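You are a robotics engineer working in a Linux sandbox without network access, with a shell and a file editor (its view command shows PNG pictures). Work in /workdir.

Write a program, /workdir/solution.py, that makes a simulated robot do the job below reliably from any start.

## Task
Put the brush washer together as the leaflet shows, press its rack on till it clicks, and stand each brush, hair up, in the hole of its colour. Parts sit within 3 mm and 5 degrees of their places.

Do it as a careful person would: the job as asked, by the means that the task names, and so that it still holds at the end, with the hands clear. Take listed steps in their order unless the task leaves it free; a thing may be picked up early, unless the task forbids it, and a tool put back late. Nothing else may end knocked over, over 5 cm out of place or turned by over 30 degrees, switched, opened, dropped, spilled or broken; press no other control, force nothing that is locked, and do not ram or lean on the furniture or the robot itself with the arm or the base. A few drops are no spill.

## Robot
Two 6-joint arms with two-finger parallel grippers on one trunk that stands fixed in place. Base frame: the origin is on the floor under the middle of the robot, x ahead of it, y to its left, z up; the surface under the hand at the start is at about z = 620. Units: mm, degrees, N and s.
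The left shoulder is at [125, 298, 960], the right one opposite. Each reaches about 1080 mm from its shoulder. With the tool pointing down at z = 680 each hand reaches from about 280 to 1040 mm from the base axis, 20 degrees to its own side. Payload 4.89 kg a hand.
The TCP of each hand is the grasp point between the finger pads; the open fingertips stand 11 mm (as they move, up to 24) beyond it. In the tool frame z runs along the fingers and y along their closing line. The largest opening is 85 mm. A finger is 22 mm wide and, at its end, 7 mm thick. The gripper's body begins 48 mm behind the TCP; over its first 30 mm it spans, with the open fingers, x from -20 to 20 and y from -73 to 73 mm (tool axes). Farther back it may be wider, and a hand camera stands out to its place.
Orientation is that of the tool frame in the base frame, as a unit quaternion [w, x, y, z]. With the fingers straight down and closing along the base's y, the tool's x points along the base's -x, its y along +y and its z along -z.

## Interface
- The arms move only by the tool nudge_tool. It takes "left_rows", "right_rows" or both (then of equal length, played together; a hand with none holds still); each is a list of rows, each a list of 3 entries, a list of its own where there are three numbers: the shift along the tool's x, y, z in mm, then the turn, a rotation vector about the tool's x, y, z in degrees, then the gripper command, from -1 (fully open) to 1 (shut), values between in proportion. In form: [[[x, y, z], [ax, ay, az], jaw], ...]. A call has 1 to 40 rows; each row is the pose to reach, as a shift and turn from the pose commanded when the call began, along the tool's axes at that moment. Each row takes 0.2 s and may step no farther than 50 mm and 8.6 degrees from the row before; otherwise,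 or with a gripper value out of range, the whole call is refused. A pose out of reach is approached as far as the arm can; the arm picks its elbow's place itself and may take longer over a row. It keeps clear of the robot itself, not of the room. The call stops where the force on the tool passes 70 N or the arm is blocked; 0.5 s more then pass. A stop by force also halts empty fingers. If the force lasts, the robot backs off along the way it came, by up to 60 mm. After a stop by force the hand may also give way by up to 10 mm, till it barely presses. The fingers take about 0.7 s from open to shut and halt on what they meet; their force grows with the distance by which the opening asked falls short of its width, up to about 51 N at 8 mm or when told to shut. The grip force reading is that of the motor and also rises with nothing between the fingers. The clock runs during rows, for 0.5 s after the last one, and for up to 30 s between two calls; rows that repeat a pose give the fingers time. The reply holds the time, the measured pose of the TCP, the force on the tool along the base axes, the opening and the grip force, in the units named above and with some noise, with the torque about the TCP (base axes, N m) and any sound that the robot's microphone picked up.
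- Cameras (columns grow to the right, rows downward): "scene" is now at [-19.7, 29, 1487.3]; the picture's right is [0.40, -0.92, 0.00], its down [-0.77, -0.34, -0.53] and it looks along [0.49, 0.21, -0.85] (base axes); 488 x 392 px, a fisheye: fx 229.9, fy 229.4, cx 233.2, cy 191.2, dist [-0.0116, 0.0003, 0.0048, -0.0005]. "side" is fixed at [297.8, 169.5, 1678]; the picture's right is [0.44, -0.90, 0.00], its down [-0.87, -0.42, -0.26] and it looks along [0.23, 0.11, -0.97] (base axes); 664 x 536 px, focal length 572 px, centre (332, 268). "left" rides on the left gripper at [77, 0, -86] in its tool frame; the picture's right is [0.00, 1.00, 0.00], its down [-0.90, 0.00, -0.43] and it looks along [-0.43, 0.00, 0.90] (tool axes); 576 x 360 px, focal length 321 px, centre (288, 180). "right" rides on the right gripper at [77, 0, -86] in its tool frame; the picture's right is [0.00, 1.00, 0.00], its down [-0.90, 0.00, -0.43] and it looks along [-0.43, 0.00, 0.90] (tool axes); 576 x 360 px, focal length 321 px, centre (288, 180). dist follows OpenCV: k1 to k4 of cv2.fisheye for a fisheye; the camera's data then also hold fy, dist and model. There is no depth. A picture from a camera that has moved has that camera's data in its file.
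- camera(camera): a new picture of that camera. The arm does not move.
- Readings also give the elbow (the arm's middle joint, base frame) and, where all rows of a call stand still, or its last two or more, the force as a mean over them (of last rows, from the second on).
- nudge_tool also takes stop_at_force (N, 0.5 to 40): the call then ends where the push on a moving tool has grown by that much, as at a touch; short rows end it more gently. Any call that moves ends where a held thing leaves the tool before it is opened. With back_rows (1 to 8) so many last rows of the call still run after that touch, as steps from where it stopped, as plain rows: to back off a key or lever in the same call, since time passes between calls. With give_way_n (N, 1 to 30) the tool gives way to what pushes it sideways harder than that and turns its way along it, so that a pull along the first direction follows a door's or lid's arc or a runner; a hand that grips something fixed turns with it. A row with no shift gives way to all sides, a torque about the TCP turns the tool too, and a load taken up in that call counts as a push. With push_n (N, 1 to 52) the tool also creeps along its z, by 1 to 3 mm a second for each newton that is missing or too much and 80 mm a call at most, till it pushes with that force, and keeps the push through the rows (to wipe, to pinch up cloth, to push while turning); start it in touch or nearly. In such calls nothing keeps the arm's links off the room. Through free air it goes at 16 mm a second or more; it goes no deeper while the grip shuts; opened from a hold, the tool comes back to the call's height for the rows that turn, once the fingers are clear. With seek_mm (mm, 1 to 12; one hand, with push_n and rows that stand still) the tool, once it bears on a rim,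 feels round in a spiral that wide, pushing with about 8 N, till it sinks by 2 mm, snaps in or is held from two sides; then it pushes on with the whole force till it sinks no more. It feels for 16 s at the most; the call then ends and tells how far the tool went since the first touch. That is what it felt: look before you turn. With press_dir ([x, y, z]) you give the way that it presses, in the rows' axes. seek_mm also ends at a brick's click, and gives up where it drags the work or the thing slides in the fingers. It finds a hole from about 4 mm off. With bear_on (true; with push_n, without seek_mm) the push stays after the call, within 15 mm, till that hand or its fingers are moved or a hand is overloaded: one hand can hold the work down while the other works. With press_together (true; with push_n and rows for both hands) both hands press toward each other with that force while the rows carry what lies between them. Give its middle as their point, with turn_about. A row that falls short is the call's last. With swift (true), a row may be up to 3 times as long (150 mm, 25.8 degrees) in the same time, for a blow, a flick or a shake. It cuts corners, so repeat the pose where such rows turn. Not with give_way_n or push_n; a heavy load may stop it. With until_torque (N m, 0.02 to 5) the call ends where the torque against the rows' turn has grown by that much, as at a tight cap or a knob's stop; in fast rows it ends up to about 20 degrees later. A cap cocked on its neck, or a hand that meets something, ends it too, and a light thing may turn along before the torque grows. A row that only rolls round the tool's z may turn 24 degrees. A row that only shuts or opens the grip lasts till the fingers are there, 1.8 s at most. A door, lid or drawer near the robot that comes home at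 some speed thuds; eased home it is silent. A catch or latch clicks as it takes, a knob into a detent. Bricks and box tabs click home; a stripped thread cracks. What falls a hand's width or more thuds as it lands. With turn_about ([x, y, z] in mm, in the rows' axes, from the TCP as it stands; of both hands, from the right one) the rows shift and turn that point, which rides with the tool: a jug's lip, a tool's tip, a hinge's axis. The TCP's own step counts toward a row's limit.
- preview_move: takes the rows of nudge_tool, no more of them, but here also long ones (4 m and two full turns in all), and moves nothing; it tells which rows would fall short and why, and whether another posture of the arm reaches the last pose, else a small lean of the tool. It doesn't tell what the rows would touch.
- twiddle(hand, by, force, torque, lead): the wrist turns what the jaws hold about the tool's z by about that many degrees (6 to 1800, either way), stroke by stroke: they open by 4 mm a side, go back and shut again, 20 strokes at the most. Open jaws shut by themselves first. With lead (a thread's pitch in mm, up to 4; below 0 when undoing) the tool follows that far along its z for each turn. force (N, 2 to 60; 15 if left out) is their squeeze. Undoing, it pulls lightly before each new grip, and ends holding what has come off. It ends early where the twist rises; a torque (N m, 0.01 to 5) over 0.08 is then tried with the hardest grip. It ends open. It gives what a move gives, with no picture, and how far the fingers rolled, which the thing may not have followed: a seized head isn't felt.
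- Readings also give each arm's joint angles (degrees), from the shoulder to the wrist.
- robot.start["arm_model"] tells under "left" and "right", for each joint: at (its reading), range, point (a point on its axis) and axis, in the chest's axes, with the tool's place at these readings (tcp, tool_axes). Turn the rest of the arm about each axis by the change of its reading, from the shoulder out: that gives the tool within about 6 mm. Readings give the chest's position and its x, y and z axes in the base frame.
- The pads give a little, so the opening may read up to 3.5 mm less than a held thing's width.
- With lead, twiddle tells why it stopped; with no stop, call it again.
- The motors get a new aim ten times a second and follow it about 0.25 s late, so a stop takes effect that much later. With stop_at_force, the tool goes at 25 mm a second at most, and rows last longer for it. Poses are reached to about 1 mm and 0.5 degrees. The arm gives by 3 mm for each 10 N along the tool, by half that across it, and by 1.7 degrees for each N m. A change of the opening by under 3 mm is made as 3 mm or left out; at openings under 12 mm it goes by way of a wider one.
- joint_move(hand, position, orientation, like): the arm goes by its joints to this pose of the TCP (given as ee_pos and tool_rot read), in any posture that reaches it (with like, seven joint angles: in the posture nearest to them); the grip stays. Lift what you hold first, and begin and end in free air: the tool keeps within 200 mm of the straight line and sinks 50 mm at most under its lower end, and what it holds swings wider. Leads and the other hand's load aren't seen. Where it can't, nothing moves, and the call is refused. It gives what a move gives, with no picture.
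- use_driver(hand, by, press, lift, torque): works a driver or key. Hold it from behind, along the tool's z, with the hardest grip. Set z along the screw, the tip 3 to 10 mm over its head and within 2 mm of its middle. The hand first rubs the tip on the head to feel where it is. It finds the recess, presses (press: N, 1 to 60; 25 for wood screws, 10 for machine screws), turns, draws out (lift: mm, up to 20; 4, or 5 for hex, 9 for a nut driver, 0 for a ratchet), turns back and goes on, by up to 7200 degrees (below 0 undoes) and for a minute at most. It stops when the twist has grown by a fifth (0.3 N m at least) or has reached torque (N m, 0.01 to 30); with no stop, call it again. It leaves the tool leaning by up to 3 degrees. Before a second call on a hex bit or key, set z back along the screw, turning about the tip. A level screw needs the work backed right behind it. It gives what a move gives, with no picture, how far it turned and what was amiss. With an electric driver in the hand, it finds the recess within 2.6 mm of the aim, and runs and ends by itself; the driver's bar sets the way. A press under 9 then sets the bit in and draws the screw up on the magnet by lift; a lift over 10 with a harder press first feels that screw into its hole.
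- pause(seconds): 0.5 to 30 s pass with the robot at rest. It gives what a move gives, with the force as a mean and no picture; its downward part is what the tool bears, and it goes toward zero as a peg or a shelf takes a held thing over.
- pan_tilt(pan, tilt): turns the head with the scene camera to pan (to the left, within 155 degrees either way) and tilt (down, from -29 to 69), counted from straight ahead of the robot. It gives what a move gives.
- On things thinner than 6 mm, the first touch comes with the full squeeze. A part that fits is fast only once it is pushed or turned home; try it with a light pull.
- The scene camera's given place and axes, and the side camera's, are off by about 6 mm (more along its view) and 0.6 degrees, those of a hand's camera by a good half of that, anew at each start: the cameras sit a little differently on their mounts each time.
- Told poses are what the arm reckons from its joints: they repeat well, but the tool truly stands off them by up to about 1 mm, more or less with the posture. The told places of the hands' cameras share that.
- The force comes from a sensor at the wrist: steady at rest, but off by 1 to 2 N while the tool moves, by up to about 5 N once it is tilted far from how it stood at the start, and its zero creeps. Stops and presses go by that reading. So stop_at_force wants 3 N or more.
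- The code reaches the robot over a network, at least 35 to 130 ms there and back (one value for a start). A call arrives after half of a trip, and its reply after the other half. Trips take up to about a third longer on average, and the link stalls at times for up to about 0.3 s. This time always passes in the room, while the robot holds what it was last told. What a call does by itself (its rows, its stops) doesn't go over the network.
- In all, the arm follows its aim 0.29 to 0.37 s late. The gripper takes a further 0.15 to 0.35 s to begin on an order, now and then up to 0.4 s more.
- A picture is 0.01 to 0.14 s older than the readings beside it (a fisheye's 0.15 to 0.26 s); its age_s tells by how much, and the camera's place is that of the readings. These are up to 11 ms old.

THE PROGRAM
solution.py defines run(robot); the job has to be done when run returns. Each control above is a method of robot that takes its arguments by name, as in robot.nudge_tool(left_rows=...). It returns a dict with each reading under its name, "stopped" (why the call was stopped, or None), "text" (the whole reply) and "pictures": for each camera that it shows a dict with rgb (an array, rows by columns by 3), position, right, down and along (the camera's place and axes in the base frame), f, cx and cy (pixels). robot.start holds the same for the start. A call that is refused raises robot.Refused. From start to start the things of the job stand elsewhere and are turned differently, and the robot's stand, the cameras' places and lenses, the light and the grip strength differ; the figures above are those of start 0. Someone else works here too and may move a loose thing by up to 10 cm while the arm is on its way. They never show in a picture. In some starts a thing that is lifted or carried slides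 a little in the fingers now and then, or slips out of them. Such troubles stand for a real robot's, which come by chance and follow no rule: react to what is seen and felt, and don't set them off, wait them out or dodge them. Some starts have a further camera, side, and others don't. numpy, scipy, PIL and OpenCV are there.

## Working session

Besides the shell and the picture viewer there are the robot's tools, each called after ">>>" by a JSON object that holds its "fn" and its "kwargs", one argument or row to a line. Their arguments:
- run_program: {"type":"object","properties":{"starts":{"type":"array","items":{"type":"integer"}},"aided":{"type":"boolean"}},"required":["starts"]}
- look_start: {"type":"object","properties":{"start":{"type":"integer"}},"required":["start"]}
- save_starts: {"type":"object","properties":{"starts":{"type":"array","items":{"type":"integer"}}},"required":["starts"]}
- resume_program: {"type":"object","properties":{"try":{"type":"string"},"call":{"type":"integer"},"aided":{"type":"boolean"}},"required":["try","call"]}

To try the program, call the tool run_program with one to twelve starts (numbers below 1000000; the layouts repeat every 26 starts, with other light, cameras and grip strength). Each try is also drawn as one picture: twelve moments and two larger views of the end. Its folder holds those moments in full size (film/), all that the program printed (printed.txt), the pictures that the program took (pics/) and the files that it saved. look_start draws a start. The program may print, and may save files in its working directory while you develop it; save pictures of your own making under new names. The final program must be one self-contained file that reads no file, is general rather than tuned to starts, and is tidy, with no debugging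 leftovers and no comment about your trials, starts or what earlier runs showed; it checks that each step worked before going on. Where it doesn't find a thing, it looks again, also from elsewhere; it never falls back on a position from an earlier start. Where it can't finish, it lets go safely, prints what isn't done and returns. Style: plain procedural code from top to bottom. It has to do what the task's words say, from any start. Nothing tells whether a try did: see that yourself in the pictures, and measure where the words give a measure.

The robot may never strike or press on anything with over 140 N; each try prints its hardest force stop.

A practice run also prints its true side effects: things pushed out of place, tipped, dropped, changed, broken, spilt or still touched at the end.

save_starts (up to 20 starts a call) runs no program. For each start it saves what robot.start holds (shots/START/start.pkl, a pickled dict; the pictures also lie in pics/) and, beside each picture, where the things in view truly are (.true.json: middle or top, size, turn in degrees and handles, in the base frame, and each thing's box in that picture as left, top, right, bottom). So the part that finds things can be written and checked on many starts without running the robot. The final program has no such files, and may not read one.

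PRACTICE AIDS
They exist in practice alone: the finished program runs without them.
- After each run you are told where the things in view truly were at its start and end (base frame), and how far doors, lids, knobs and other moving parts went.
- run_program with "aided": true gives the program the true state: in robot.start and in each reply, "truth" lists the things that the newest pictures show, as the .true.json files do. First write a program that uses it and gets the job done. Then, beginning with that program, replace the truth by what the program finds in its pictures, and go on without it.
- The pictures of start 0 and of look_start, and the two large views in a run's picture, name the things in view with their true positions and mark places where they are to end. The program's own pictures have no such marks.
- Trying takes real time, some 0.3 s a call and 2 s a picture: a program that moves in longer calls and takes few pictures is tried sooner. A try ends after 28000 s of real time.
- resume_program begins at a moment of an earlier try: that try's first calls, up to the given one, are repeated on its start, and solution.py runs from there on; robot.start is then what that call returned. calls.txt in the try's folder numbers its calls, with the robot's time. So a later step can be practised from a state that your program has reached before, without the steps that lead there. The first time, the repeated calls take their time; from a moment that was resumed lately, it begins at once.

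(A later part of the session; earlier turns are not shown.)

```bash
cd /workdir; cat dev/p2_arm.py
```

```text
from p1_base import *
# ---------------------------------------------------------------- the arms as a model

UPPER_ARM, FOREARM, SIDEWAYS, WRIST, HAND_LENGTH = 425, 392, 134, 100, 242
JOINT_RANGE = np.array([[-165, -90, 12, -60, 25, -170], [165, 107, 158, 266, 155, 170]])
PARKING = np.array([[-25, -15, 120, 105, 90, -25], [-25, 48, 60, 108, 90, -25], [-88, 10, 110, 120, 90, -88],
                    [0, -32, 140, 108, 90, 0], [-160, -58, 18, -40, 90, -160]], float)
MIRRORS = {'right': np.eye(4), 'left': np.diag([1.0, -1, 1, 1])}
DOWN = turn(y=180)
OPEN = 85
SAG = 20   # room that is left under a load, in case it slides in the fingers


def rod(a, b, radius):
    """A row of overlapping balls, each as x, y, z, radius."""
    count = int(np.ceil(np.linalg.norm(np.subtract(a, b)) / radius)) + 1
    return np.c_[np.linspace(a, b, count), np.full(count, radius)]


def carry(T, balls):
    return np.c_[apply(T, balls[:, :3]), balls[:, 3]]


LINKS = [np.r_[rod((0, 0, -130), (0, 0, 20), 72), rod((0, 40, 0), (0, 158, 0), 66)],
         np.r_[rod((0, 138, 70), (0, 138, 400), 58), rod((0, 30, 425), (0, 150, 425), 66)],
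         np.r_[rod((0, 7, 40), (0, 7, 330), 46), rod((0, -10, 392), (0, 30, 392), 68),
               [(x, -22, z, 32) for x in (-21, 21) for z in (-21, 21)]],
         rod((-15, 134, 0), (60, 134, 0), 50),
         rod((0, 0, 20), (0, 0, -70), 48)]
FOOT = np.array([[0, 0, -160, 110]])   # the robot keeps a forearm this far from the foot of its arm


def fingertip(opening):
    """How far the fingertips stand beyond the TCP."""
    return np.sqrt(57.5 ** 2 - (opening / 2 - 5.5) ** 2) - 33


@lru_cache(None)
def hand_balls(opening):
    """The gripper and its camera, in the tool's frame."""
    h, tip = opening / 2, fingertip(opening)
    knuckle = (h + 25.7, tip - 51)
    finger = [rod((x, h + 3.75, tip - 3.75), (x, h + 3.75, tip - 34), 3.75)[::2] for x in (-7.3, 0, 7.3)]
    finger += [[[x, h + y, tip - 0.5, 0.5] for x in (-10, 10) for y in (0.5, 6.5)],
               rod((0, h + 7, tip - 15), (0, h + 12, tip - 40), 7)]
    finger += [rod((x, h + 7.7, tip - 44), (x, 13, -77), 8) for x in (-12, 12)]
    finger += [rod((0, h + 12, tip - 46), (0, *knuckle), 11),
               rod((0, *knuckle), (0, 55 + opening / 12, -63 - opening / 3.5), 13)]
    finger = np.concatenate(finger)
    body = [rod((0, -25, -69), (0, 25, -69), 22), rod((0, 0, -112), (0, 0, -140), 44),
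            [[82, 0, -97, 36], [50, 0, -125, 22]]]
    return np.concatenate([finger, finger * [1, -1, 1, 1], *body])


@lru_cache(None)
def part_balls(name):
    """Balls over the surface of a part."""
    points = [np.array(list(itertools.product(*[np.linspace(lo, hi, int((hi - lo) / 12) + 2) for lo, hi in b.T])))
              for b in SHAPES[name]]
    points = np.concatenate(points)
    points = points[np.unique(np.round(points / 10), axis=0, return_index=True)[1]]
    return np.c_[points, np.full(len(points), 2.0)]


def chain(hand, q):
    """The frames of the arm's links, and the tool's pose. The left arm is the mirror image of the right one."""
    frames = [state.shoulders[hand] @ MIRRORS[hand] @ turn(z=q[0])]
    for step in (turn(y=q[1]), shift(z=UPPER_ARM) @ turn(y=q[2]), shift(z=FOREARM) @ turn(y=-q[3]),
                 shift(WRIST, SIDEWAYS, 0) @ turn(x=90 - q[4])):
        frames.append(frames[-1] @ step)
    return frames, frames[-1] @ shift(z=-HAND_LENGTH) @ turn(z=-q[5]) @ DOWN @ MIRRORS[hand]


def reaches_backward(q):
    """Whether an arm has its wrist behind its shoulder."""
    return UPPER_ARM * np.sin(np.radians(q[1])) + FOREARM * np.sin(np.radians(q[1] + q[2])) < 0


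def solve(hand, T):
    """The joint angles for a tool pose in the arm's present posture, or None."""
    T = MIRRORS[hand] @ inv(state.shoulders[hand]) @ T @ MIRRORS[hand]
    along = T[:3, 2]
    wrist = T[:3, 3] - HAND_LENGTH * along
    radius = np.hypot(wrist[0], wrist[1])
    if radius < SIDEWAYS + 25:
        return None
    aside = np.arcsin(SIDEWAYS / radius)
    swing = np.arctan2(wrist[1], wrist[0]) - (np.pi - aside if state.backward[hand] else aside)
    out, side = np.array([np.cos(swing), np.sin(swing), 0]), np.array([-np.sin(swing), np.cos(swing), 0])
    pitch = np.arctan2(-along @ out, -along[2])
    link = np.cos(pitch) * out - [0, 0, np.sin(pitch)]
    reach = wrist - WRIST * link
    r, z = reach @ out, reach[2]
    bend = (r * r + z * z - UPPER_ARM ** 2 - FOREARM ** 2) / (2 * UPPER_ARM * FOREARM)
    if abs(bend) >= 1:
        return None
    elbow = np.arccos(bend)
    lift = np.arctan2(r, z) - np.arctan2(FOREARM * np.sin(elbow), UPPER_ARM + FOREARM * bend)
    q = np.degrees([swing, lift, elbow, lift + elbow - pitch, np.arccos(np.clip(along @ side, -1, 1)),
                    np.arctan2(link @ T[:3, 1], -link @ T[:3, 0])])
    low, high = state.ranges[hand]
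    q = (q - low) % 360 + low
    return q if (q <= high).all() else None


def arm_balls(hand, q, opening, load=None):
    """Balls over each link, over the hand, and over its load (a part's name and its pose in the tool's frame)."""
    frames, T = chain(hand, q)
    groups = [carry(F, link) for F, link in zip(frames, LINKS)] + [carry(T, hand_balls(round(opening)))]
    return groups + [carry(shift(z=-sag) @ T @ load[1], part_balls(load[0])) for sag in (0, SAG) if load]


def arm_now(hand, loaded=True):
    return np.concatenate(arm_balls(hand, joints(hand), width(hand), state.held[hand] if loaded else None))


# ---------------------------------------------------------------- keeping clear

def leaflet_solids():
    """The leaflet stands like a tent. Until it has been seen, a wider one stands in for it."""
    known = state.leaflet is not None
    T = state.leaflet if known else state.board @ shift(275, 0, -BOARD_THICKNESS)
    half = LEAFLET_WIDTH / 2 + (8 if known else 130)
    lean = np.degrees(np.arctan2(LEAFLET_DEPTH / 2, LEAFLET_HEIGHT))
    slope = np.hypot(LEAFLET_DEPTH / 2, LEAFLET_HEIGHT)
    return [(T @ shift(x=-LEAFLET_DEPTH / 2) @ turn(y=lean), np.array([box(-5, 40, -half, half, 0, slope + 5)])),
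            (T, np.array([box(-20, LEAFLET_DEPTH / 2, -half, half, 0, LEAFLET_HEIGHT - 40)]))]


def surroundings(without=(), more=None):
    """All that the arm has to keep clear of, as boxes. Parts that are being looked for may stand anywhere."""
    places = {name: T for name, T in {**state.places, **(more or {})}.items() if name not in without}
    solids = [(state.board, BOARD), (state.board, ROOM), (state.board @ LAMP_PLACE, LAMP), (state.chest, TRUNK)]
    solids += leaflet_solids() + [(T, SHAPES[name]) for name, T in places.items()]
    if state.searching:
        solids.append((state.board, np.array([box(-210, 250, -500, 500, 0, 90)])))
    frames = np.array([inv(T @ shift(*b.mean(0))) for T, boxes in solids for b in boxes])
    halves = np.concatenate([(boxes[:, 1] - boxes[:, 0]) / 2 for _, boxes in solids])
    return frames[:, :3].reshape(-1, 4).T, halves


def gap_to_things(balls, world):
    frames, halves = world
    outside = np.abs((balls[:, :3] @ frames[:3] + frames[3]).reshape(len(balls), -1, 3)) - halves
    beyond = np.maximum(outside, 0)
    distance = np.sqrt(np.einsum('ijk,ijk->ij', beyond, beyond).min(1))
    inside = distance == 0
    distance[inside] = outside[inside].max(2).min(1)
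    return (distance - balls[:, 3]).min()


def gap_between(a, b):
    squares = (a[:, :3] ** 2).sum(1)[:, None] + (b[:, :3] ** 2).sum(1) - 2 * a[:, :3] @ b[:, :3].T
    return (np.sqrt(np.maximum(squares, 0)) - a[:, 3:] - b[:, 3]).min()


def clearance(hand, q, opening, load, world, neighbour):
    """The least gap from the arm to the things, to itself and to the balls of the other arm."""
    if q is None:
        return -np.inf
    base, upper, fore, *outer = arm_balls(hand, q, opening, load)
    tip = np.concatenate(outer)
    moving = np.concatenate([upper[2:], fore, tip])
    return min(gap_to_things(moving, world), gap_between(moving, neighbour),
               gap_between(fore, carry(state.shoulders[hand], FOOT)), gap_between(tip, np.r_[base, upper[:-2]]) - 16,
               gap_between(np.concatenate(outer[2:]), fore) + 20)


def joint_line(hand, a, b, step):
    """Joint angles along the straight line from a to b, close enough for the tool to move by about a step."""
    probes = [chain(hand, q)[1] for q in np.linspace(a, b, 7)]
    longest = max(max(d / step, angle / (step / 6)) for d, angle in map(apart, probes, probes[1:]))
    return np.linspace(a, b, int(np.ceil(max(6 * longest, np.abs(b - a).max() / 8))) + 2)[1:]


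def ways(hand, a, b):
    """Lists of corners that a way from a to b may take: straight, over the top, swung inward, by chance."""
    yield [a, b]
    A, B = chain(hand, a)[1], chain(hand, b)[1]
    for rise, back in ((50, 0), (110, 0), (0, 70), (180, 0), (100, 70), (260, 0)):
        above = [solve(hand, shift(z=max(min(A[2, 3], B[2, 3]) + rise - T[2, 3], rise / 3)) @ T @ shift(z=-back))
                 for T in (A, B)]
        if any(q is not None for q in above):
            yield [a, *(q for q in above if q is not None), b]
    for swing in (15, 25, 40):
        yield [a, np.r_[swing, a[1:]], np.r_[swing, b[1:]], b]
    for spread in np.linspace(5, 60, 600):
        count = state.random.integers(1, 3)
        via = a + np.sort(state.random.uniform(0, 1, (count, 1)), axis=0) * (b - a)
        via += state.random.normal(0, spread, (count, 6)) * [0.5, 0.5, 0.6, 1, 0.5, 1]
        yield [a, *np.clip(via, *state.ranges[hand]), b]


def find_way(hand, goal):
    """A clear way to these joint angles, as its corners, or None. It may be tight only near its ends."""
    start = joints(hand)
    scene = (width(hand), state.held[hand], surroundings(), arm_now(other(hand)))
    ends = [(chain(hand, q)[1], clearance(hand, q, *scene) - 2) for q in (start, goal)]

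    def is_clear(q):
        T = chain(hand, q)[1]
        need = min([22] + [gap + 0.1 * np.linalg.norm(T[:3, 3] - end[:3, 3]) for end, gap in ends])
        same = q if np.abs(q - start).max() < 10 else solve(hand, T)
        return same is not None and np.abs(same - q).max() < 1 and clearance(hand, q, *scene) >= need

    for way in ways(hand, start, goal):
        if all(map(is_clear, way[1:-1])):
            line = np.concatenate([joint_line(hand, a, b, 20) for a, b in zip(way, way[1:])])
            if all(map(is_clear, state.random.permutation(line))):
                return way
    return None


def choose_home(hand):
    """Finds where an arm can wait. One that cannot get its elbow forward past the lamp keeps it back."""
    if joints(hand)[1] < -10 and not find_way(hand, PARKING[1]):
        state.ranges[hand][1, 1] = 0
    world, far = surroundings(), np.array([[0, 0, -1e4, 0]])
    for q in PARKING:
        away = apart(chain(hand, q)[1], state.board)[0]
        if away > 450 and clearance(hand, q, OPEN, None, world, far) > 30 and find_way(hand, q):
            state.homes[hand], state.parked[hand] = q, np.concatenate(arm_balls(hand, q, OPEN))
            return


# ---------------------------------------------------------------- moving

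def tool(hand):
    w, x, y, z = state.reading[hand + '_tool_rot']
    T = shift(*state.reading[hand + '_ee_pos'])
    T[:3, :3] = Rotation.from_quat([x, y, z, w]).as_matrix()
    return T


def joints(hand):
    return np.delete(np.array(state.reading[hand + '_joint angles'], float), 2)


def width(hand):
    return float(np.clip(state.reading[hand + '_width'], 0, OPEN))


def force(hand):
    return np.array(state.reading[hand + '_wrist_force'], float)


def note(reading):
    """Takes in a new reading, and notices a click or the loss of a part."""
    state.reading = reading
    state.clicked |= bool(re.search('heard:.*(click|snap)', reading['text']))
    for hand, load in state.held.items():
        if load and (width(hand) < 0.4 * state.spans[hand] or 'left the tool' in (reading['stopped'] or '')):
            state.held[hand], state.aim[hand] = None, tool(hand)
            state.last_seen[load[0]] = centre(load[0], tool(hand) @ load[1])
            raise Trouble(f'the {load[0]} slipped out of the fingers')


def rest(seconds=0.5):
    note(state.robot.pause(seconds=seconds))


def nudge(hand, poses, **options):
    """One call that takes the tool through these poses. Gives why it stopped early, or None."""
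    jaw = 1 - 2 * state.opening[hand] / OPEN
    steps = [twist(inv(state.aim[hand]) @ T).tolist() for T in poses]
    reading = state.robot.nudge_tool(**{hand + '_rows': [[d[:3], d[3:], jaw] for d in steps]}, **options)
    state.reading = reading; log('nudge', hand, len(poses), options, 'off', *np.round(apart(poses[-1], tool(hand)), 1), force(hand), width(hand), joints(hand).round(), remarks()) #DEV
    note(reading)
    distance, angle = apart(poses[-1], tool(hand))
    unloaded = np.linalg.norm(force(hand)) < 5
    lost = reading['stopped'] or 'push_n' in options or unloaded and (distance > 1.8 or angle > 0.8)
    state.aim[hand] = tool(hand) if lost else poses[-1] @ pose(0.3 * twist(inv(poses[-1]) @ tool(hand)))
    return reading['stopped']


def follow(hand, poses, **options):
    """Takes the tool through any number of poses. Gives why it stopped early, or None."""
    while poses:
        count = len(list(itertools.takewhile(lambda T: apart(state.aim[hand], T)[1] < 110, poses[:40])))
        stopped = nudge(hand, poses[:count], **options)
        if stopped:
            return stopped
        poses = poses[count:]
    return None


def line(A, B, step):
    d = twist(inv(A) @ B)
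    count = int(np.ceil(max(np.linalg.norm(d[:3]) / step, np.linalg.norm(d[3:]) / 5, 1)))
    return [A @ pose(d * k / count) for k in range(1, count + 1)]


def move(hand, T, step=12, **options):
    """Moves the tool in a straight line. Gives why it stopped early, or None."""
    return follow(hand, line(state.aim[hand], T, step), **options)


def set_fingers(hand, opening):
    if opening != state.opening[hand]:
        state.opening[hand] = opening
        nudge(hand, [state.aim[hand]] * 3)


def travel(hand, T):
    """Takes the tool to a pose by a clear way. False if there is none, or if the arm fell short."""
    goal = solve(hand, T)
    way = None if goal is None else find_way(hand, goal)
    if way is None:
        log('no way', hand, goal) #DEV
        return False
    poses = line(state.aim[hand], chain(hand, way[0])[1], 30)
    for a, b in zip(way, way[1:]):
        for q in joint_line(hand, a, b, 26 if state.held[hand] else 36):
            U = chain(hand, q)[1]
            poses += line(poses[-1], U, 14 if U[2, 3] < state.board[2, 3] + 130 else 45)
        poses.append(poses[-1])
    stopped = follow(hand, poses)
    if stopped:
        raise Trouble(f'the {hand} arm was stopped on its way: {stopped}')
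    distance, angle = apart(tool(hand), T)
    return distance < 6 and angle < 3


def rise(hand):
    """Draws a hand that is low up and away: a loaded one straight up, an empty one back along its fingers first."""
    load = state.held[hand]
    lowest = arm_balls(hand, joints(hand), width(hand), load)[-1][:, 2].min()
    height = state.board[2, 3] + (70 if load else 130) - lowest
    if height > 0:
        back = state.aim[hand] @ shift(z=0 if load else -25)
        poses = line(state.aim[hand], back, 5) + line(back, shift(z=height) @ back, 5)
        scene = (width(hand), None, surroundings(), arm_now(other(hand)))
        least = min(clearance(hand, joints(hand), *scene), 5) - 2
        poses = list(itertools.takewhile(lambda T: clearance(hand, solve(hand, T), *scene) > least, poses))
        follow(hand, poses, stop_at_force=25)


def is_home(hand):
    return np.abs(joints(hand) - state.homes[hand]).max() < 5


def go_home(hand):
    if not is_home(hand) and not travel(hand, chain(hand, state.homes[hand])[1]):
        raise Trouble(f'the {hand} arm found no way back')
```

```bash
cd /workdir; cat dev/p3_see.py
```

```text
from p2_arm import *
# ---------------------------------------------------------------- pictures

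HUES = {'grey': [(0, 0)], 'wood': [(0.155, -0.21)], 'red': [(0.9, -0.12), (0.6, -0.05)], 'yellow': [(0.21, -1.1)],
        'blue': [(-0.3, 0.42), (-0.13, 0.22)], 'teal': [(-0.8, -0.03), (-0.36, 0)],
        'green': [(-0.55, -0.5), (-0.32, -0.3)]}   # the log of red and of blue over green, in light and in shade
LOOSE, WIDE = (5, 5, 6, 4, 4, 5), (6, 6, 9, 9, 9, 7)   # how far a pose may be off, in mm and degrees
TILTS = [turn(y=pitch) @ turn(x=roll) for pitch in (0, -25, 25) for roll in range(-90, 270, 20)]
AIM = 18   # the middle of what the fingers leave free of a picture lies this far off the tool's z


def told_eye(picture):
    T = shift(*picture['position'])
    T[:3, :3] = Rotation.from_matrix(np.c_[picture['right'], picture['down'], picture['along']]).as_matrix()
    return T


def colour_cast(camera, hues):
    """The tint that best lays grey and wood on the two commonest hues in all of a camera's pictures."""
    counts = np.histogram2d(*hues.T, bins=120, range=[[-0.6, 0.6]] * 2)[0]
    state.hue_counts[camera] = state.hue_counts.get(camera, 0) + counts
    common = np.log(cv2.GaussianBlur(state.hue_counts[camera], (0, 0), 3) + 1)
    tints = np.array(list(itertools.product(np.arange(-0.2, 0.21, 0.01), repeat=2)))
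    scores = sum(sample(common, (tints + HUES[colour])[:, ::-1] * 100 + 59.5) for colour in ('grey', 'wood'))
    return tints[np.argmax(scores - 25 * (tints ** 2).sum(1))]


def view_of(camera, picture):
    """A picture as a pinhole would see it, with the colour of each pixel and the robot as it stood."""
    rgb = picture['rgb']
    lens = np.array([[picture['f'], 0, picture['cx'] - 0.5], [0, picture.get('fy', picture['f']), picture['cy'] - 0.5],
                     [0, 0, 1]])
    if 'dist' in picture:
        model = cv2.fisheye if picture.get('model') == 'fisheye' else cv2
        straight = np.array([[picture['f'], 0, 400], [0, picture['f'], 300], [0, 0, 1]])
        maps = model.initUndistortRectifyMap(lens, picture['dist'], np.eye(3), straight, (800, 600), cv2.CV_32FC1)
        rgb, lens = cv2.remap(rgb, *maps, cv2.INTER_LINEAR), straight
    rgb = cv2.GaussianBlur(rgb.astype(np.float32), (0, 0), 0.6)
    view = SimpleNamespace(camera=camera, holder=tool(camera) if camera in HANDS else told_eye(picture), lens=lens,
                           rgb=rgb, size=np.array(rgb.shape[1::-1]))
    arms = np.concatenate([arm_now(hand, loaded=False) for hand in HANDS])
    view.arms = arms[np.linalg.norm(arms[:, :3] - eye(view)[:3, 3], axis=1) > arms[:, 3] + 25]
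    view.robot = robot_mask(view)
    logs = np.log(cv2.GaussianBlur(rgb, (0, 0), 0.6) + 8)
    hue = logs[..., ::2] - logs[..., 1:2]
    hue -= colour_cast(camera, hue[(rgb.min(-1) > 30) & (rgb.max(-1) < 240) & (view.robot == 0)])
    misses = [np.min([((hue - np.float32(h)) ** 2).sum(-1) for h in shades], axis=0) for shades in HUES.values()]
    nearest = np.argmin(misses, axis=0)
    view.colour = {name: np.uint8(nearest == k) for k, name in enumerate(HUES)}
    view.likeness = {name: view.colour[colour] for name, colour in COLOURS.items()}
    warmth = hue @ HUES['wood'][0] / np.sum(np.square(HUES['wood']))
    grey = np.maximum(1 - view.colour['wood'], np.clip(3.4 - 4 * warmth, 0, 1))   # in the shade it takes on wood's hue
    view.likeness.update(rack=grey, basin=grey, comb=grey * (view.colour['grey'] | view.colour['wood']))
    view.likeness['yellow brush'] = np.clip(-0.6 - 2 * hue[..., 1], 0, 1) * (hue[..., 0] > 0)   # it pales in a sheen
    return view


def snap(camera):
    return view_of(camera, state.robot.camera(camera=camera)['pictures'][camera])


def eye(view):
    return view.holder @ state.mounts.get(view.camera, np.eye(4))


def project(view, points):
    p = apply(inv(eye(view)), points) @ view.lens.T
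    return p[..., :2] / np.maximum(p[..., 2:], 1)


def on_plane(view, pixels, height):
    """Where the rays of these pixels meet a level plane."""
    C = eye(view)
    rays = (np.asarray(pixels) - view.lens[:2, 2]) / view.lens.diagonal()[:2] @ C[:3, :2].T + C[:3, 2]
    return C[:3, 3] + rays * (height - C[2, 3]) / np.minimum(rays[..., 2:], -1e-3)


def sample(image, pixels):
    flat = pixels.reshape(len(pixels), -1, 2).astype(np.float32)
    how = cv2.INTER_CUBIC if image.ndim == 3 else cv2.INTER_LINEAR
    return cv2.remap(image.astype(np.float32), flat, None, how).reshape(pixels.shape[:-1] + image.shape[2:])


def silhouette(view, groups):
    """The pixels that convex bodies cover, each given by points."""
    mask = np.zeros(view.rgb.shape[:2], np.uint8)
    for pixels, depth in zip(project(view, groups), apply(inv(eye(view)), groups)[..., 2]):
        if (depth > 10).any():
            cv2.fillConvexPoly(mask, cv2.convexHull(np.int32(pixels[depth > 10] * 8)), 1, shift=3)
    return mask


def robot_mask(view):
    around = unit(lattice(np.array([box(-1, 1, -1, 1, -1, 1)]), 4))
    arms = view.arms[:, None, :3] + (view.arms[:, 3, None, None] + 5) * around
    return silhouette(view, arms) | silhouette(view, apply(state.chest, lattice(TRUNK[:1], 9)))


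def things(without):
    """The name and pose of each part that has been seen, whether it is held or not."""
    held = {load[0]: tool(hand) @ load[1] for hand, load in state.held.items() if load}
    return {name: T for name, T in {**state.places, **held}.items() if name != without}


def screens(without):
    """The boxes that can hide a part."""
    solids = [(T, SHAPES[name]) for name, T in things(without).items()]
    return solids + [(state.chest, TRUNK[:1])] + (leaflet_solids() if state.leaflet is not None else [])


def in_sight(points, origin, solids, balls=np.zeros((0, 4)), slack=3.0):
    """Which points can be seen from the origin. What lies within the slack of a point does not hide it."""
    rays, lengths = unit(origin - points), np.linalg.norm(origin - points, axis=1)[:, None]
    along = rays @ (balls[:, :3] - origin).T
    missed = ((balls[:, :3] - origin) ** 2).sum(1) - along ** 2 > (balls[:, 3] + 1) ** 2
    free = (missed | (along > 0) | (-along > lengths)).all(1)
    for T, boxes in solids:
        steps = (rays @ T[:3, :3] + 1e-9)[:, None, None]
        reach = (boxes + [[0.03], [-0.03]] - apply(inv(T), points)[:, None, None]) / steps
        enter, leave = reach.min(2).max(-1), reach.max(2).min(-1)
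        free &= ~((leave > np.maximum(enter, slack)) & (enter < lengths)).any(1)
    return free


# ---------------------------------------------------------------- fitting a part's edges to pictures

def edge_clues(name, T, view, reach):
    """For each edge in sight: its place, its pull per mm, its weight, and the steps in the picture beside it."""
    C = eye(view)
    pieces = apply(T, edges(name, apply(inv(T), C[:3, 3])))
    ends = project(view, pieces)
    keep = (apply(inv(C), pieces)[..., 2].min(1) > 20) & ((ends > 3) & (ends < view.size - 4)).all((1, 2))
    pieces = pieces[keep & (np.linalg.norm(ends[:, 1] - ends[:, 0], axis=1) > 2.5)]
    probes = (np.array([[0.85, 0.15], [0.15, 0.85]]) @ pieces).reshape(-1, 3)
    seen = in_sight(probes, C[:3, 3], screens(name), view.arms)
    if name not in BRUSHES:
        seen &= in_sight(probes, C[:3, 3], [(T, SHAPES[name])], slack=0)
    pieces = pieces[seen.reshape(-1, 2).all(1)]
    if len(pieces) < 3:
        return None
    ends, places = project(view, pieces), pieces.mean(1)
    mid, span = ends.mean(1), ends[:, 1] - ends[:, 0]
    normal = unit(span[:, ::-1] * [-1, 1])
    across = np.arange(-reach - 2, reach + 2.1, 0.5)
    spots = (mid[:, None, None] + span[:, None, None] * np.linspace(-0.35, 0.35, 5)[:, None, None]
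             + normal[:, None, None] * across[:, None])
    profile, coloured = sample(view.rgb, spots).mean(1), sample(view.likeness[name], spots).mean(1)
    slope = np.linalg.norm(profile[:, 2:] - profile[:, :-2], axis=-1)
    before, here, after = slope[:, 2:-4], slope[:, 3:-3], slope[:, 4:-2]
    noise = 2 + 0.025 * profile[:, 4:-4].mean(-1)
    strength = (here >= before) * (here >= after) * here ** 2 / (here ** 2 + noise ** 2)
    cover = silhouette(view, apply(T, lumps(name)))
    for side, share in ((-2, coloured[:, :-8]), (2, coloured[:, 8:])):
        inside = sample(cover, mid + side * normal)[:, None]
        strength *= inside * (0.15 + 0.85 * share) + (1 - inside) * (1 - 0.5 * share)
    offsets = across[4:-4] + np.clip(0.25 * (before - after) / np.minimum(before - 2 * here + after, -1e-6), -0.3, 0.3)
    best = np.argsort(-strength, axis=1)[:, :2 + int(reach) // 5]
    local = apply(inv(C), places)
    pull = np.c_[normal, -(normal * local[:, :2]).sum(1) / local[:, 2]] * view.lens[0, 0] / local[:, 2:] @ C[:3, :3].T
    weights = np.clip(np.linalg.norm(span, axis=1) / 14, 0.4, 1)
    return places, pull, weights, np.take_along_axis(offsets, best, 1), np.take_along_axis(strength, best, 1)


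def leverage(frame, places, pull):
    """How many pixels each edge moves for each mm and each degree of a motion in this frame."""
    pull = pull @ frame[:3, :3]
    return np.c_[pull, np.radians(np.cross(apply(inv(frame), places), pull))]


def likeliest(J, weights, offsets, strengths, mean, spread, blur, starts):
    """The motion that lays most edges on steps in the picture, sought from several starts with a shrinking blur."""
    x = np.r_[np.zeros((1, len(mean))), state.random.normal(mean, spread, (starts, len(mean)))]
    for sigma in np.geomspace(blur, 0.6, 7):
        shares = strengths * np.exp(-0.5 * ((offsets - (x @ J.T)[..., None]) / sigma) ** 2)
        total = shares.sum(-1) + 0.08
        scale = weights / total / sigma ** 2
        normal = (scale * shares.sum(-1))[:, None] * J.T @ J + np.diag(spread ** -2.0)
        x = np.linalg.solve(normal, ((scale * (shares * offsets).sum(-1)) @ J + mean / spread ** 2)[..., None])[..., 0]
    return x[np.argmax(np.log(total) @ weights - 0.5 * (((x - mean) / spread) ** 2).sum(1))]


def fit(name, T, views, spread, frame=None, calibrate=False, slack=0.4):
    """Fits a part's pose to pictures. The spread tells how far it may be off, along and about the frame's axes.

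    Gives the pose, the views shifted to agree on it, the share of the edges that were found and their weight.
    The slack tells how far the views after the first may be shifted. It can refine the camera's mount too.
    """
    frame = level(T @ shift(*middle(name))) if frame is None else frame
    spread = np.r_[spread, np.repeat([2.5, 0.4] if calibrate else [1e-3, 1e-3], 3),
                   np.repeat([0.3 if views[1:] else 1e-3] + [slack] * len(views[1:]), 3)]
    x, first, hand = np.zeros(len(spread)), T, views[0].camera
    mount, views = state.mounts[hand], [SimpleNamespace(**vars(view)) for view in views]
    holders = [view.holder for view in views]
    nearest = min(np.linalg.norm(eye(view)[:3, 3] - centre(name, T)) for view in views)
    doubt = (spread[:3].max() + spread[3:6].max() + spread[6]) * views[0].lens[0, 0] / nearest
    for reach, starts in ((int(np.clip(2 * doubt, 4, 30)), 40), (int(np.clip(doubt / 2, 3, 8)), 8), (3, 0), (2, 0)):
        rows = []
        for k, view in enumerate(views):
            clues = edge_clues(name, T, view, reach)
            if clues:
                own = np.kron(np.eye(len(views))[k], -clues[1])
                J = np.c_[leverage(frame @ pose(x[:6]), *clues[:2]), -leverage(eye(view), *clues[:2]), own]
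                rows.append((J, *clues[2:]))
        if not rows:
            return SimpleNamespace(pose=first, views=views, share=0.0, weight=0.0, merit=0.0)
        J, weights, offsets, strengths = map(np.concatenate, zip(*rows))
        step = likeliest(J, weights, offsets, strengths, -x, spread, max(reach / 5, 0.8), starts)
        x += step
        T = frame @ pose(x[:6]) @ inv(frame) @ first
        state.mounts[hand] = mount @ pose(x[6:12] * calibrate)
        for view, holder, error in zip(views, holders, x[12:].reshape(-1, 3)):
            view.holder = shift(*error) @ holder
    hits = (np.minimum(strengths / 0.3, 1) * (np.abs(offsets - (J @ step)[:, None]) < 1)).max(1)
    show(name, T, views, hits @ weights / weights.sum(), weights.sum(), x) #DEV
    return SimpleNamespace(pose=T, views=views, share=hits @ weights / weights.sum(), weight=weights.sum(),
                           merit=(hits - 0.5) @ weights)


# ---------------------------------------------------------------- finding things in pictures

def marks(boxes, count, colour, weight):
    """Points that should show a colour, or, with a weight below zero, should not."""
    return np.unique(lattice(np.array(boxes), count).reshape(-1, 3), axis=0), colour, weight


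def scan(views, expected, frame, span):
    """The level pose near a frame at which the points of a thing best show their colours, and how well (0 to 1)."""
    terms = [(view, points, weight, cv2.GaussianBlur((2.0 * view.colour[colour] - 1) * (1 - view.robot), (0, 0), 1.5))
             for view in views for points, colour, weight in expected]
    tries = state.random.uniform(-1, 1, (8000, 3)) * span
    for narrow in (0.08, 0.04, 0.02, 0.01, 0.005):
        cos, sin = np.cos(np.radians(tries[:, 2:])), np.sin(np.radians(tries[:, 2:]))
        scores = 0
        for view, points, weight, image in terms:
            x, y, z = points.T
            moved = np.stack([tries[:, :1] + cos * x - sin * y, tries[:, 1:2] + sin * x + cos * y, z + 0 * cos], -1)
            scores += weight * sample(image, project(view, apply(frame, moved))).mean(1)
        best = tries[np.argsort(-scores)[:30]]
        tries = np.r_[best, state.random.normal(np.repeat(best, 20, axis=0), narrow * np.array(span))]
    quality = scores.max() / sum(abs(weight) for _, _, weight in expected)
    return frame @ shift(*best[0, :2]) @ turn(z=best[0, 2]), quality


def scan_for_board(view):
    """A grey basin on a wooden table, with no wood to the table's sides."""
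    top, sides = -BOARD_THICKNESS, (-1, 1)
    expected = [marks([box(-100, 42, -100, 100, 20, 68)], 4, 'grey', 2),
                marks([box(-195, 495, s * 400, s * 492, top, top) for s in sides], 4, 'wood', 2),
                marks([box(-90, 10, s * 135, s * 160, 40, 40) for s in sides], 3, 'wood', 1),
                marks([box(-195, -115, -120, 120, 0, 0), box(130, 170, -120, 120, 0, 0)], 4, 'wood', 1),
                marks([box(-100, 495, s * 508, s * 550, top, top) for s in sides], 4, 'wood', -2)]
    return scan([view], expected, shift(550, 0, TABLE_TOP + BOARD_THICKNESS), (400, 700, 80))


def scan_for_leaflet(views):
    """A grey sheet that leans back, with wood before it and beside it."""
    lean, half = np.degrees(np.arctan2(LEAFLET_DEPTH / 2, LEAFLET_HEIGHT)), LEAFLET_WIDTH / 2
    face = shift(x=-LEAFLET_DEPTH / 2) @ turn(y=lean)
    expected = [marks([box(0, 0, 4 - half, half - 4, 3, 12), box(0, 0, 4 - half, half - 4, 30, 110)], 5, 'grey', 2),
                marks([box(0, 0, s * (half + 4), s * (half + 20), 0, 110) for s in (-1, 1)], 3, 'wood', 1),
                marks([box(-12, -3, -half, half, 0, 0)], 5, 'wood', 1)]
    expected = [(apply(face, points), colour, weight) for points, colour, weight in expected]
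    return scan(views, expected, state.board @ shift(300, 0, -BOARD_THICKNESS), (80, 220, 20))


def patches_of(name, view):
    """The pixels where a part could show, and the numbered patches of its colour among them."""
    covered, grey = view.robot.copy(), COLOURS[name] == 'grey'
    for T, boxes in screens(name):
        if grey or boxes is not SHAPES['basin']:
            covered |= silhouette(view, apply(T, lattice(boxes, 9 if boxes.max() > 200 else 2)))
    ground = apply(inv(state.board), on_plane(view, np.dstack(np.meshgrid(*map(np.arange, view.size))), TABLE_TOP))
    margin = -6 if grey else 100
    on_table = ((ground[..., :2] > BOARD[1, 0, :2] - margin) & (ground[..., :2] < BOARD[1, 1, :2] + margin)).all(-1)
    free = np.uint8(on_table) * (1 - cv2.dilate(covered, np.ones((5, 5))))
    coloured = 1 - view.colour['wood'] if name == 'basin' else view.colour[COLOURS[name]]
    coloured = cv2.morphologyEx(coloured * free, cv2.MORPH_OPEN, np.ones((3, 3)))
    return free, cv2.connectedComponents(coloured)[1]


def slide_onto(name, T, view, free, patch, span):
    """Shifts a pose over the table to where its silhouette overlaps a patch most. Gives the overlap too."""
    cover = silhouette(view, apply(T, lumps(name)))
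    u, v, w, h = cv2.boundingRect(cover)
    if w * h == 0:
        return 0.0, T
    window = (w + 2 * span, h + 2 * span), (u + (w - 1) / 2, v + (h - 1) / 2)
    both, shown = (cv2.matchTemplate(cv2.getRectSubPix(layer, *window), np.float32(cover[v:v + h, u:u + w]),
                                     cv2.TM_CCORR) for layer in (patch, free))
    _, overlap, _, offset = cv2.minMaxLoc(both / (0.7 * shown + 0.3 * cover.sum() + patch.sum() - both))
    here = centre(name, T)
    return overlap, shift(*on_plane(view, project(view, here) + offset - span, here[2]) - here) @ T


def search(name, view, attitudes):
    """Poses on the board whose silhouette fits a patch of the part's colour, each with its overlap, the best first."""
    free, labels = patches_of(name, view)
    labels[[0, -1]], labels[:, [0, -1]], free[[0, -1]], free[:, [0, -1]] = 0, 0, 0, 0
    areas, free, found = np.bincount(labels.ravel()), np.float32(free), []
    floor = shift(z=state.board[2, 3] + (RAIL_HEIGHT / 2 if name in BRUSHES else -2))
    poses = [floor @ turn(z=yaw) @ T for T in [resting(name, A) for A in attitudes] for yaw in range(0, 360, 10)]
    for k in [k for k in 1 + np.argsort(-areas[1:])[:4] if areas[k] > 150]:
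        patch, pixel = np.float32(labels == k), np.argwhere(labels == k).mean(0)[::-1]
        placed = [shift(*on_plane(view, pixel, centre(name, T)[2])[:2]) @ T for T in poses]
        ranked = sorted((slide_onto(name, T, view, free, patch, 30) for T in placed), key=lambda entry: -entry[0])
        for n, (_, T) in enumerate(ranked[:8 + len(attitudes) // 2]):
            if all(apart(T, U)[1] > 25 for _, U in ranked[:n]):
                about = shift(*centre(name, T))
                found.append(max((slide_onto(name, about @ turn(z=yaw) @ inv(about) @ T, view, free, patch, 20)
                                  for yaw in range(-8, 9, 2)), key=lambda entry: entry[0]))
    return sorted(found, key=lambda entry: -entry[0])


def tumbled(name, views):
    """Poses of any tilt that suit the last view, each raised along its line of sight to suit the other views."""
    def coloured(T):
        covers = [(silhouette(view, apply(T, lumps(name))), view.colour[COLOURS[name]]) for view in views[:-1]]
        return sum((cover & colour).sum() / (cover.sum() + 1) for cover, colour in covers)

    poses = []
    for _, T in search(name, views[-1], RESTS[name] + TILTS[:18 if name in BRUSHES else None])[:14]:
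        ray = eye(views[-1])[:3, 3] - centre(name, T)
        poses.append(max((shift(*ray * rise / ray[2]) @ T for rise in (6, 0, *range(12, 85, 6))), key=coloured))
    return poses


def shown_share(name, T, view):
    """The share of a part's outline box that is in the picture and that nothing known covers."""
    pixels = project(view, apply(T, lumps(name).reshape(-1, 3)))
    cover = silhouette(view, apply(T, lumps(name)))
    in_frame = ((pixels > -12) & (pixels < view.size + 12)).all()
    return in_frame * (cover * patches_of(name, view)[0]).sum() / max(cover.sum(), 1)


def ring_match(T, views):
    """How many of the rack's rings show their colour where this pose puts them, less those that do not."""
    total = 0.0
    for view, (colour, x) in itertools.product(views, RINGS.items()):
        points, origin = apply(T, circle([x, 0, RACK_TOP + 0.1], 9)[:, 0]), eye(view)[:3, 3]
        pixels = project(view, points)
        seen = in_sight(points, origin, screens('rack'), view.arms) & ((pixels > 0) & (pixels < view.size)).all(1)
        if unit(origin - points[0]) @ T[:3, 2] > 0.2:
            total += np.mean(seen * (1.5 * sample(view.colour[colour], pixels) - 0.5))
    return total


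def lookalikes(name, T):
    """The pose, and the half turns of it that may be mistaken for it."""
    halves = {'long divider': 'z', 'scrub plate': 'z', 'rack': 'xyz', 'comb': '', 'short divider': '', 'basin': ''}
    about = shift(z=HANDLE[-1, 0] / 2) if name in BRUSHES else shift(*middle(name) * [0, 0, 1])
    return [T] + [T @ about @ turn(**{axis: 180}) @ inv(about) for axis in halves.get(name, 'y')]


def best_fit(name, poses, views, spread):
    fits = [fit(name, T, views, spread) for T in poses]
    if name == 'rack':
        for result in fits:
            result.merit += 10 * ring_match(result.pose, views)
    return max(fits, key=lambda result: result.merit)


def fit_anyhow(name, views):
    """Fits a part that may lie in any way. None if nothing in the pictures looks like it."""
    poses = tumbled(name, views)
    return best_fit(name, lookalikes(name, best_fit(name, poses, views, WIDE).pose), views, LOOSE) if poses else None


def spot(names, view):
    """Notes the places of those of the parts that a picture shows nearly whole."""
    found = [(overlap, name, T) for name in names for overlap, T in search(name, view, RESTS[name]) if overlap > 0.55]
    log('spot', [(name[:3], round(overlap, 2)) for overlap, name, _ in found]) #DEV
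    for overlap, name, T in sorted(found, key=lambda entry: -entry[0]):
        if name not in state.places and shown_share(name, T, view) > 0.7:
            rivals = [U for rival, same, U in found if same == name and rival > overlap - 0.08
                      and np.linalg.norm(centre(name, U) - centre(name, T)) < 45]
            result = best_fit(name, rivals, [view], LOOSE)
            if result.share > 0.55:
                state.places[name] = result.pose
    for name in names:
        result = fit_anyhow(name, [view]) if name in state.last_seen and name not in state.places else None
        if result and result.share > 0.65 and shown_share(name, result.pose, view) > 0.4:
            state.places[name] = result.pose


def forget(name):
    """Notes that a part is not where it was thought to be."""
    state.last_seen[name] = centre(name, state.places.pop(name))


def recheck(names, view):
    """Looks anew for those of the parts that a picture should show well and does not."""
    shown = [name for name in names if name in state.places and shown_share(name, state.places[name], view) > 0.8]
    moved = [name for name in shown if fit(name, state.places[name], [view], (2, 2, 2, 1, 1, 1)).share < 0.5]
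    for name in moved:
        forget(name)
    spot(moved, view)
```

```bash
cd /workdir; cat dev/p4_look.py
```

```text
from p3_see import *
# ---------------------------------------------------------------- looking

POOR_VIEWS = {'rack': [(0, 0, 1.5), (0.4, 0, 0), (-0.4, 0, 0)],
              **dict.fromkeys(BRUSHES, [(0, 0, 1), (0, 0, -1)])}   # directions in which a look tells little


def cheapest(options, extra, patience=40):
    """Yields options, the cheapest first. Their extra cost is worked out for at most so many possible ones ahead."""
    waiting = []
    for n, (cost, option) in enumerate(sorted(options, key=lambda entry: entry[0]) + [(np.inf, None)]):
        while waiting and (waiting[0][0] <= cost or len(waiting) >= patience):
            yield heapq.heappop(waiting)[::2]
        total = np.inf if option is None else cost + extra(option)
        if total < np.inf:
            heapq.heappush(waiting, (total, n, option))


def strain(hand, q):
    """A cost that grows as a joint nears the end of its range."""
    return 3 / (np.abs(q - state.ranges[hand]).min() + 2)


def neighbour_of(hand):
    """Balls over the other arm as it will stand: where it is while it holds something, or else at home."""
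    return arm_now(other(hand)) if state.held[other(hand)] else state.parked[other(hand)]


def make_room(hand):
    if not state.held[other(hand)]:
        go_home(other(hand))


def look(hands, points, distance, elevation, shun=(), name=None, keep_out=()):
    """Takes a picture of some points with one of the hands, if possible not along the directions to shun.

    Gives None if there is no place to take it from.
    """
    target, world, solids = points.mean(0), surroundings(), screens(name)
    neighbours = {hand: neighbour_of(hand) for hand in hands}
    options = []
    for heading, steeper in itertools.product(range(0, 360, 15), (0, 14, -14, -26, 28)):
        gaze = shift(*target) @ turn(z=heading) @ turn(y=elevation + steeper - 90) @ DOWN
        alike = sum(max(side @ turn(z=heading)[:3, 0] + 0.3, 0) ** 2 for side in shun)
        for hand, farther in itertools.product(hands, (0, 60, 140, 220, 280, 340, 420)):
            T = gaze @ shift(z=-distance - farther) @ turn(y=AIM) @ shift(*-state.mounts[hand][:3, 3])
            q = solve(hand, T)
            if q is not None:
                cost = np.abs(q - joints(hand)).mean() / 40 + abs(steeper) / 20 + farther / 60 + 3 * alike
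                options.append((cost + strain(hand, q) + (not is_home(other(hand))), (hand, T, q)))

    def hindrance(option):
        hand, T, q = option
        load = state.held[hand]
        if clearance(hand, q, width(hand) if load else OPEN, load, world, np.concatenate([neighbours[hand], *keep_out])) < 22:
            return np.inf
        arms = np.concatenate([neighbours[hand][neighbours[hand][:, 3] > 2], *arm_balls(hand, q, OPEN)[:3]])
        return 6 * (1 - in_sight(points, (T @ state.mounts[hand])[:3, 3], solids, arms).mean())

    for _, (hand, T, _) in itertools.islice(cheapest(options, hindrance, 100), 6):
        make_room(hand)
        if travel(hand, T):
            set_fingers(hand, state.opening[hand] if state.held[hand] else OPEN)
            rest()
            log('look', hand, name, round(np.linalg.norm((T @ state.mounts[hand])[:3, 3] - target))) #DEV
            return snap(hand)
    return None


def headings(views, target):
    return [unit((target - eye(view)[:3, 3]) * [1, 1, 0]) for view in views]


def points_on(name):
    """Some points of a part where it now is, spread around its middle."""
    T, points = things(None)[name], part_balls(name)[:, :3]
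    points = apply(T, points[::len(points) // 25 + 1])
    return points - points.mean(0) + centre(name, T)


def look_at(hands, name, earlier=(), distance=240, elevation=60, shun=()):
    """Takes a picture of a part, from another side than the earlier ones."""
    points = points_on(name)
    view = look(hands, points, distance, elevation, [*headings(earlier, points.mean(0)), *shun], name)
    if view is None:
        raise Trouble(f'there was no place from which to see the {name}')
    return view


def move_washer(change):
    """Notes a change in the pose of the basin. What has been fitted to it goes along."""
    for name in ['basin'] + state.done:
        state.places[name] = change @ state.places[name]


def refit_washer(name, views):
    """Notes where the washer stands by one of its parts in the first view. Gives the views shifted to agree on that."""
    result = fit(name, state.places[name], views, (3, 3, 1, 0.2, 0.2, 1), slack=2.5)
    log('washer', name, float(result.share), float(result.weight)) #DEV
    if result.share < 0.6:
        state.washer_lost = True
        raise Trouble(f'the {name} was not where it had been')
    back = views[0].holder @ inv(result.views[0].holder)
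    move_washer(back @ result.pose @ inv(state.places[name]))
    for view in result.views:
        view.holder = back @ view.holder
    return result.views


def find_board():
    """Finds the table with the head's camera, turning the head until it shows."""
    view = view_of('scene', state.robot.start['pictures']['scene'])
    for pan in (0, 40, -40, 80, -80, None):
        state.board, quality = scan_for_board(view)
        log('board', twist(state.board), float(quality)) #DEV
        if quality > 0.45:
            return view
        if pan is not None:
            note(state.robot.pan_tilt(pan=pan, tilt=55))
            rest(1)
            view = snap('scene')
    raise Trouble('the table with the basin was not found')


def find_basin(hands):
    """Looks for the basin, with what has been fitted to it, about where it was last seen."""
    def fit_at(T):
        move_washer(T @ inv(state.places['basin']))
        return fit('basin', T, views[-1:], (12, 12, 4, 1, 1, 4))

    last, views = state.places['basin'], []
    for distance in (400, 400, 480, 480):
        views.append(look_at(hands, 'basin', views, distance, elevation=72))
        washer = {name: state.places.pop(name) for name in ['basin'] + state.done}
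        guesses = [shift(*T[:2, 3] - last[:2, 3]) @ last @ turn(z=yaw) @ shift(x=back)
                   for overlap, T in search('basin', views[-1], UPRIGHT) if overlap > 0.45
                   for yaw in (0, (twist(inv(last) @ T)[5] + 90) % 180 - 90) for back in (0, -20)]
        state.places.update(washer)
        result = fit_at(max(map(fit_at, guesses + [last]), key=lambda result: result.merit).pose)
        state.washer_lost = result.share < 0.78 or result.weight < 60
        log('basin', len(guesses), float(result.share), float(result.weight), twist(result.pose)) #DEV
        found = last if state.washer_lost else shift(z=last[2, 3] - result.pose[2, 3]) @ level(result.pose)
        move_washer(found @ inv(state.places['basin']))
        if not state.washer_lost:
            return
    raise Trouble('the basin was not found')


def calibrate(hand, doubt):
    """Works out how a hand's camera sits on its mount, from pictures of the basin taken from several sides.

    The doubt tells by about how many mm the basin's place may be off.
    """
    views, told = [], state.mounts[hand]
    for _ in range(6):
        views.append(look_at([hand], 'basin', views, distance=280, elevation=68))
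        if len(views) >= 3:
            spread = np.array([1, 1, 0.4, 0.04, 0.04, 0.3]) * doubt
            rough = fit('basin', state.places['basin'], views, spread, calibrate=True)
            result = fit('basin', rough.pose, views, spread / 2, calibrate=True)
            if result.share > 0.7:
                move_washer(result.pose @ inv(state.places['basin']))
                return views
            state.mounts[hand] = told
    raise Trouble(f'the pictures of the {hand} camera did not agree')


def survey(names):
    """Looks over the table, patch by patch and from changing sides, until these parts have been seen."""
    patches = [(0, 300), (0, -300), (150, -330), (150, 330), (-90, 300), (-90, -300), (0, 0), (170, 0)]
    for name in set(names) & set(state.last_seen) - set(things(None)):
        here = tuple(apply(inv(state.board), state.last_seen[name])[:2])
        patches = sorted(patches + [here], key=lambda patch: np.hypot(*np.subtract(patch, here)))
    views, state.searching = {patch: [] for patch in patches}, True
    for x, y in patches * 2:
        missing = [name for name in STEPS if name not in things(None)]
        if not set(missing) & set(names):
            break
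        points = apply(state.board, lattice(np.array([box(x - 90, x + 90, y - 130, y + 130, 90, 90)]), 3)[0])
        view = look(HANDS, points, 400, 72, headings(views[x, y], points.mean(0)))
        if view:
            views[x, y].append(view)
            spot(missing, view)
    state.searching = False


def inspect(name):
    """Looks closely at a part from two sides or more, to know its pose and which way round it lies."""
    views = []
    for _ in range(7):
        if name not in state.places:
            survey([name])
        if name not in state.places:
            break
        T, hands = state.places[name], [views[0].camera] if views else HANDS
        views.append(look_at(hands, name, views, shun=[T[:3, :3] @ side for side in POOR_VIEWS.get(name, [])]))
        recheck([loose for loose in STEPS if loose not in state.done + [name]], views[-1])
        result = best_fit(name, lookalikes(name, T), views, LOOSE)
        if result.share < 0.85:
            result = max(filter(None, (result, fit_anyhow(name, views))), key=lambda result: result.merit)
        log('inspect', name, len(views), float(result.share), twist(inv(state.board) @ result.pose)) #DEV
        state.places[name] = unrolled(result.pose) if name in BRUSHES else result.pose
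        if result.share < 0.65:
            forget(name)
            views = []
        elif len(views) > (2 if result.share < 0.8 or name == 'rack' and ring_match(result.pose, views) < 1.5 else 1):
            return
    raise Trouble(f'the {name} could not be made out')


def get_bearings():
    """Finds the table, a place for each arm to wait, the true mounts of the cameras, the leaflet and the parts."""
    scene = find_board()
    state.places['basin'] = state.board
    find_basin(['right'])
    state.board = level(state.places['basin'])
    for hand in ('right', 'left'):
        choose_home(hand)
        go_home(hand)
    log('homes', *state.homes.values(), state.ranges['left'][1]) #DEV
    near, far = sorted(HANDS, key=lambda hand: (state.backward[hand] or state.ranges[hand][1, 1] <= 0,
                                                apart(state.shoulders[hand], state.board)[0]))
    views = calibrate(near, 5) + calibrate(far, 0.5)
    state.board = level(state.places['basin'])
    front = look(HANDS, apply(state.board, [[210, y, 30] for y in (-200, 0, 200)]), 480, 55)
    state.leaflet = scan_for_leaflet([view for view in (scene, front, *views) if view])[0]
    log('leaflet', twist(inv(state.board) @ state.leaflet)) #DEV
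    survey(STEPS)
```

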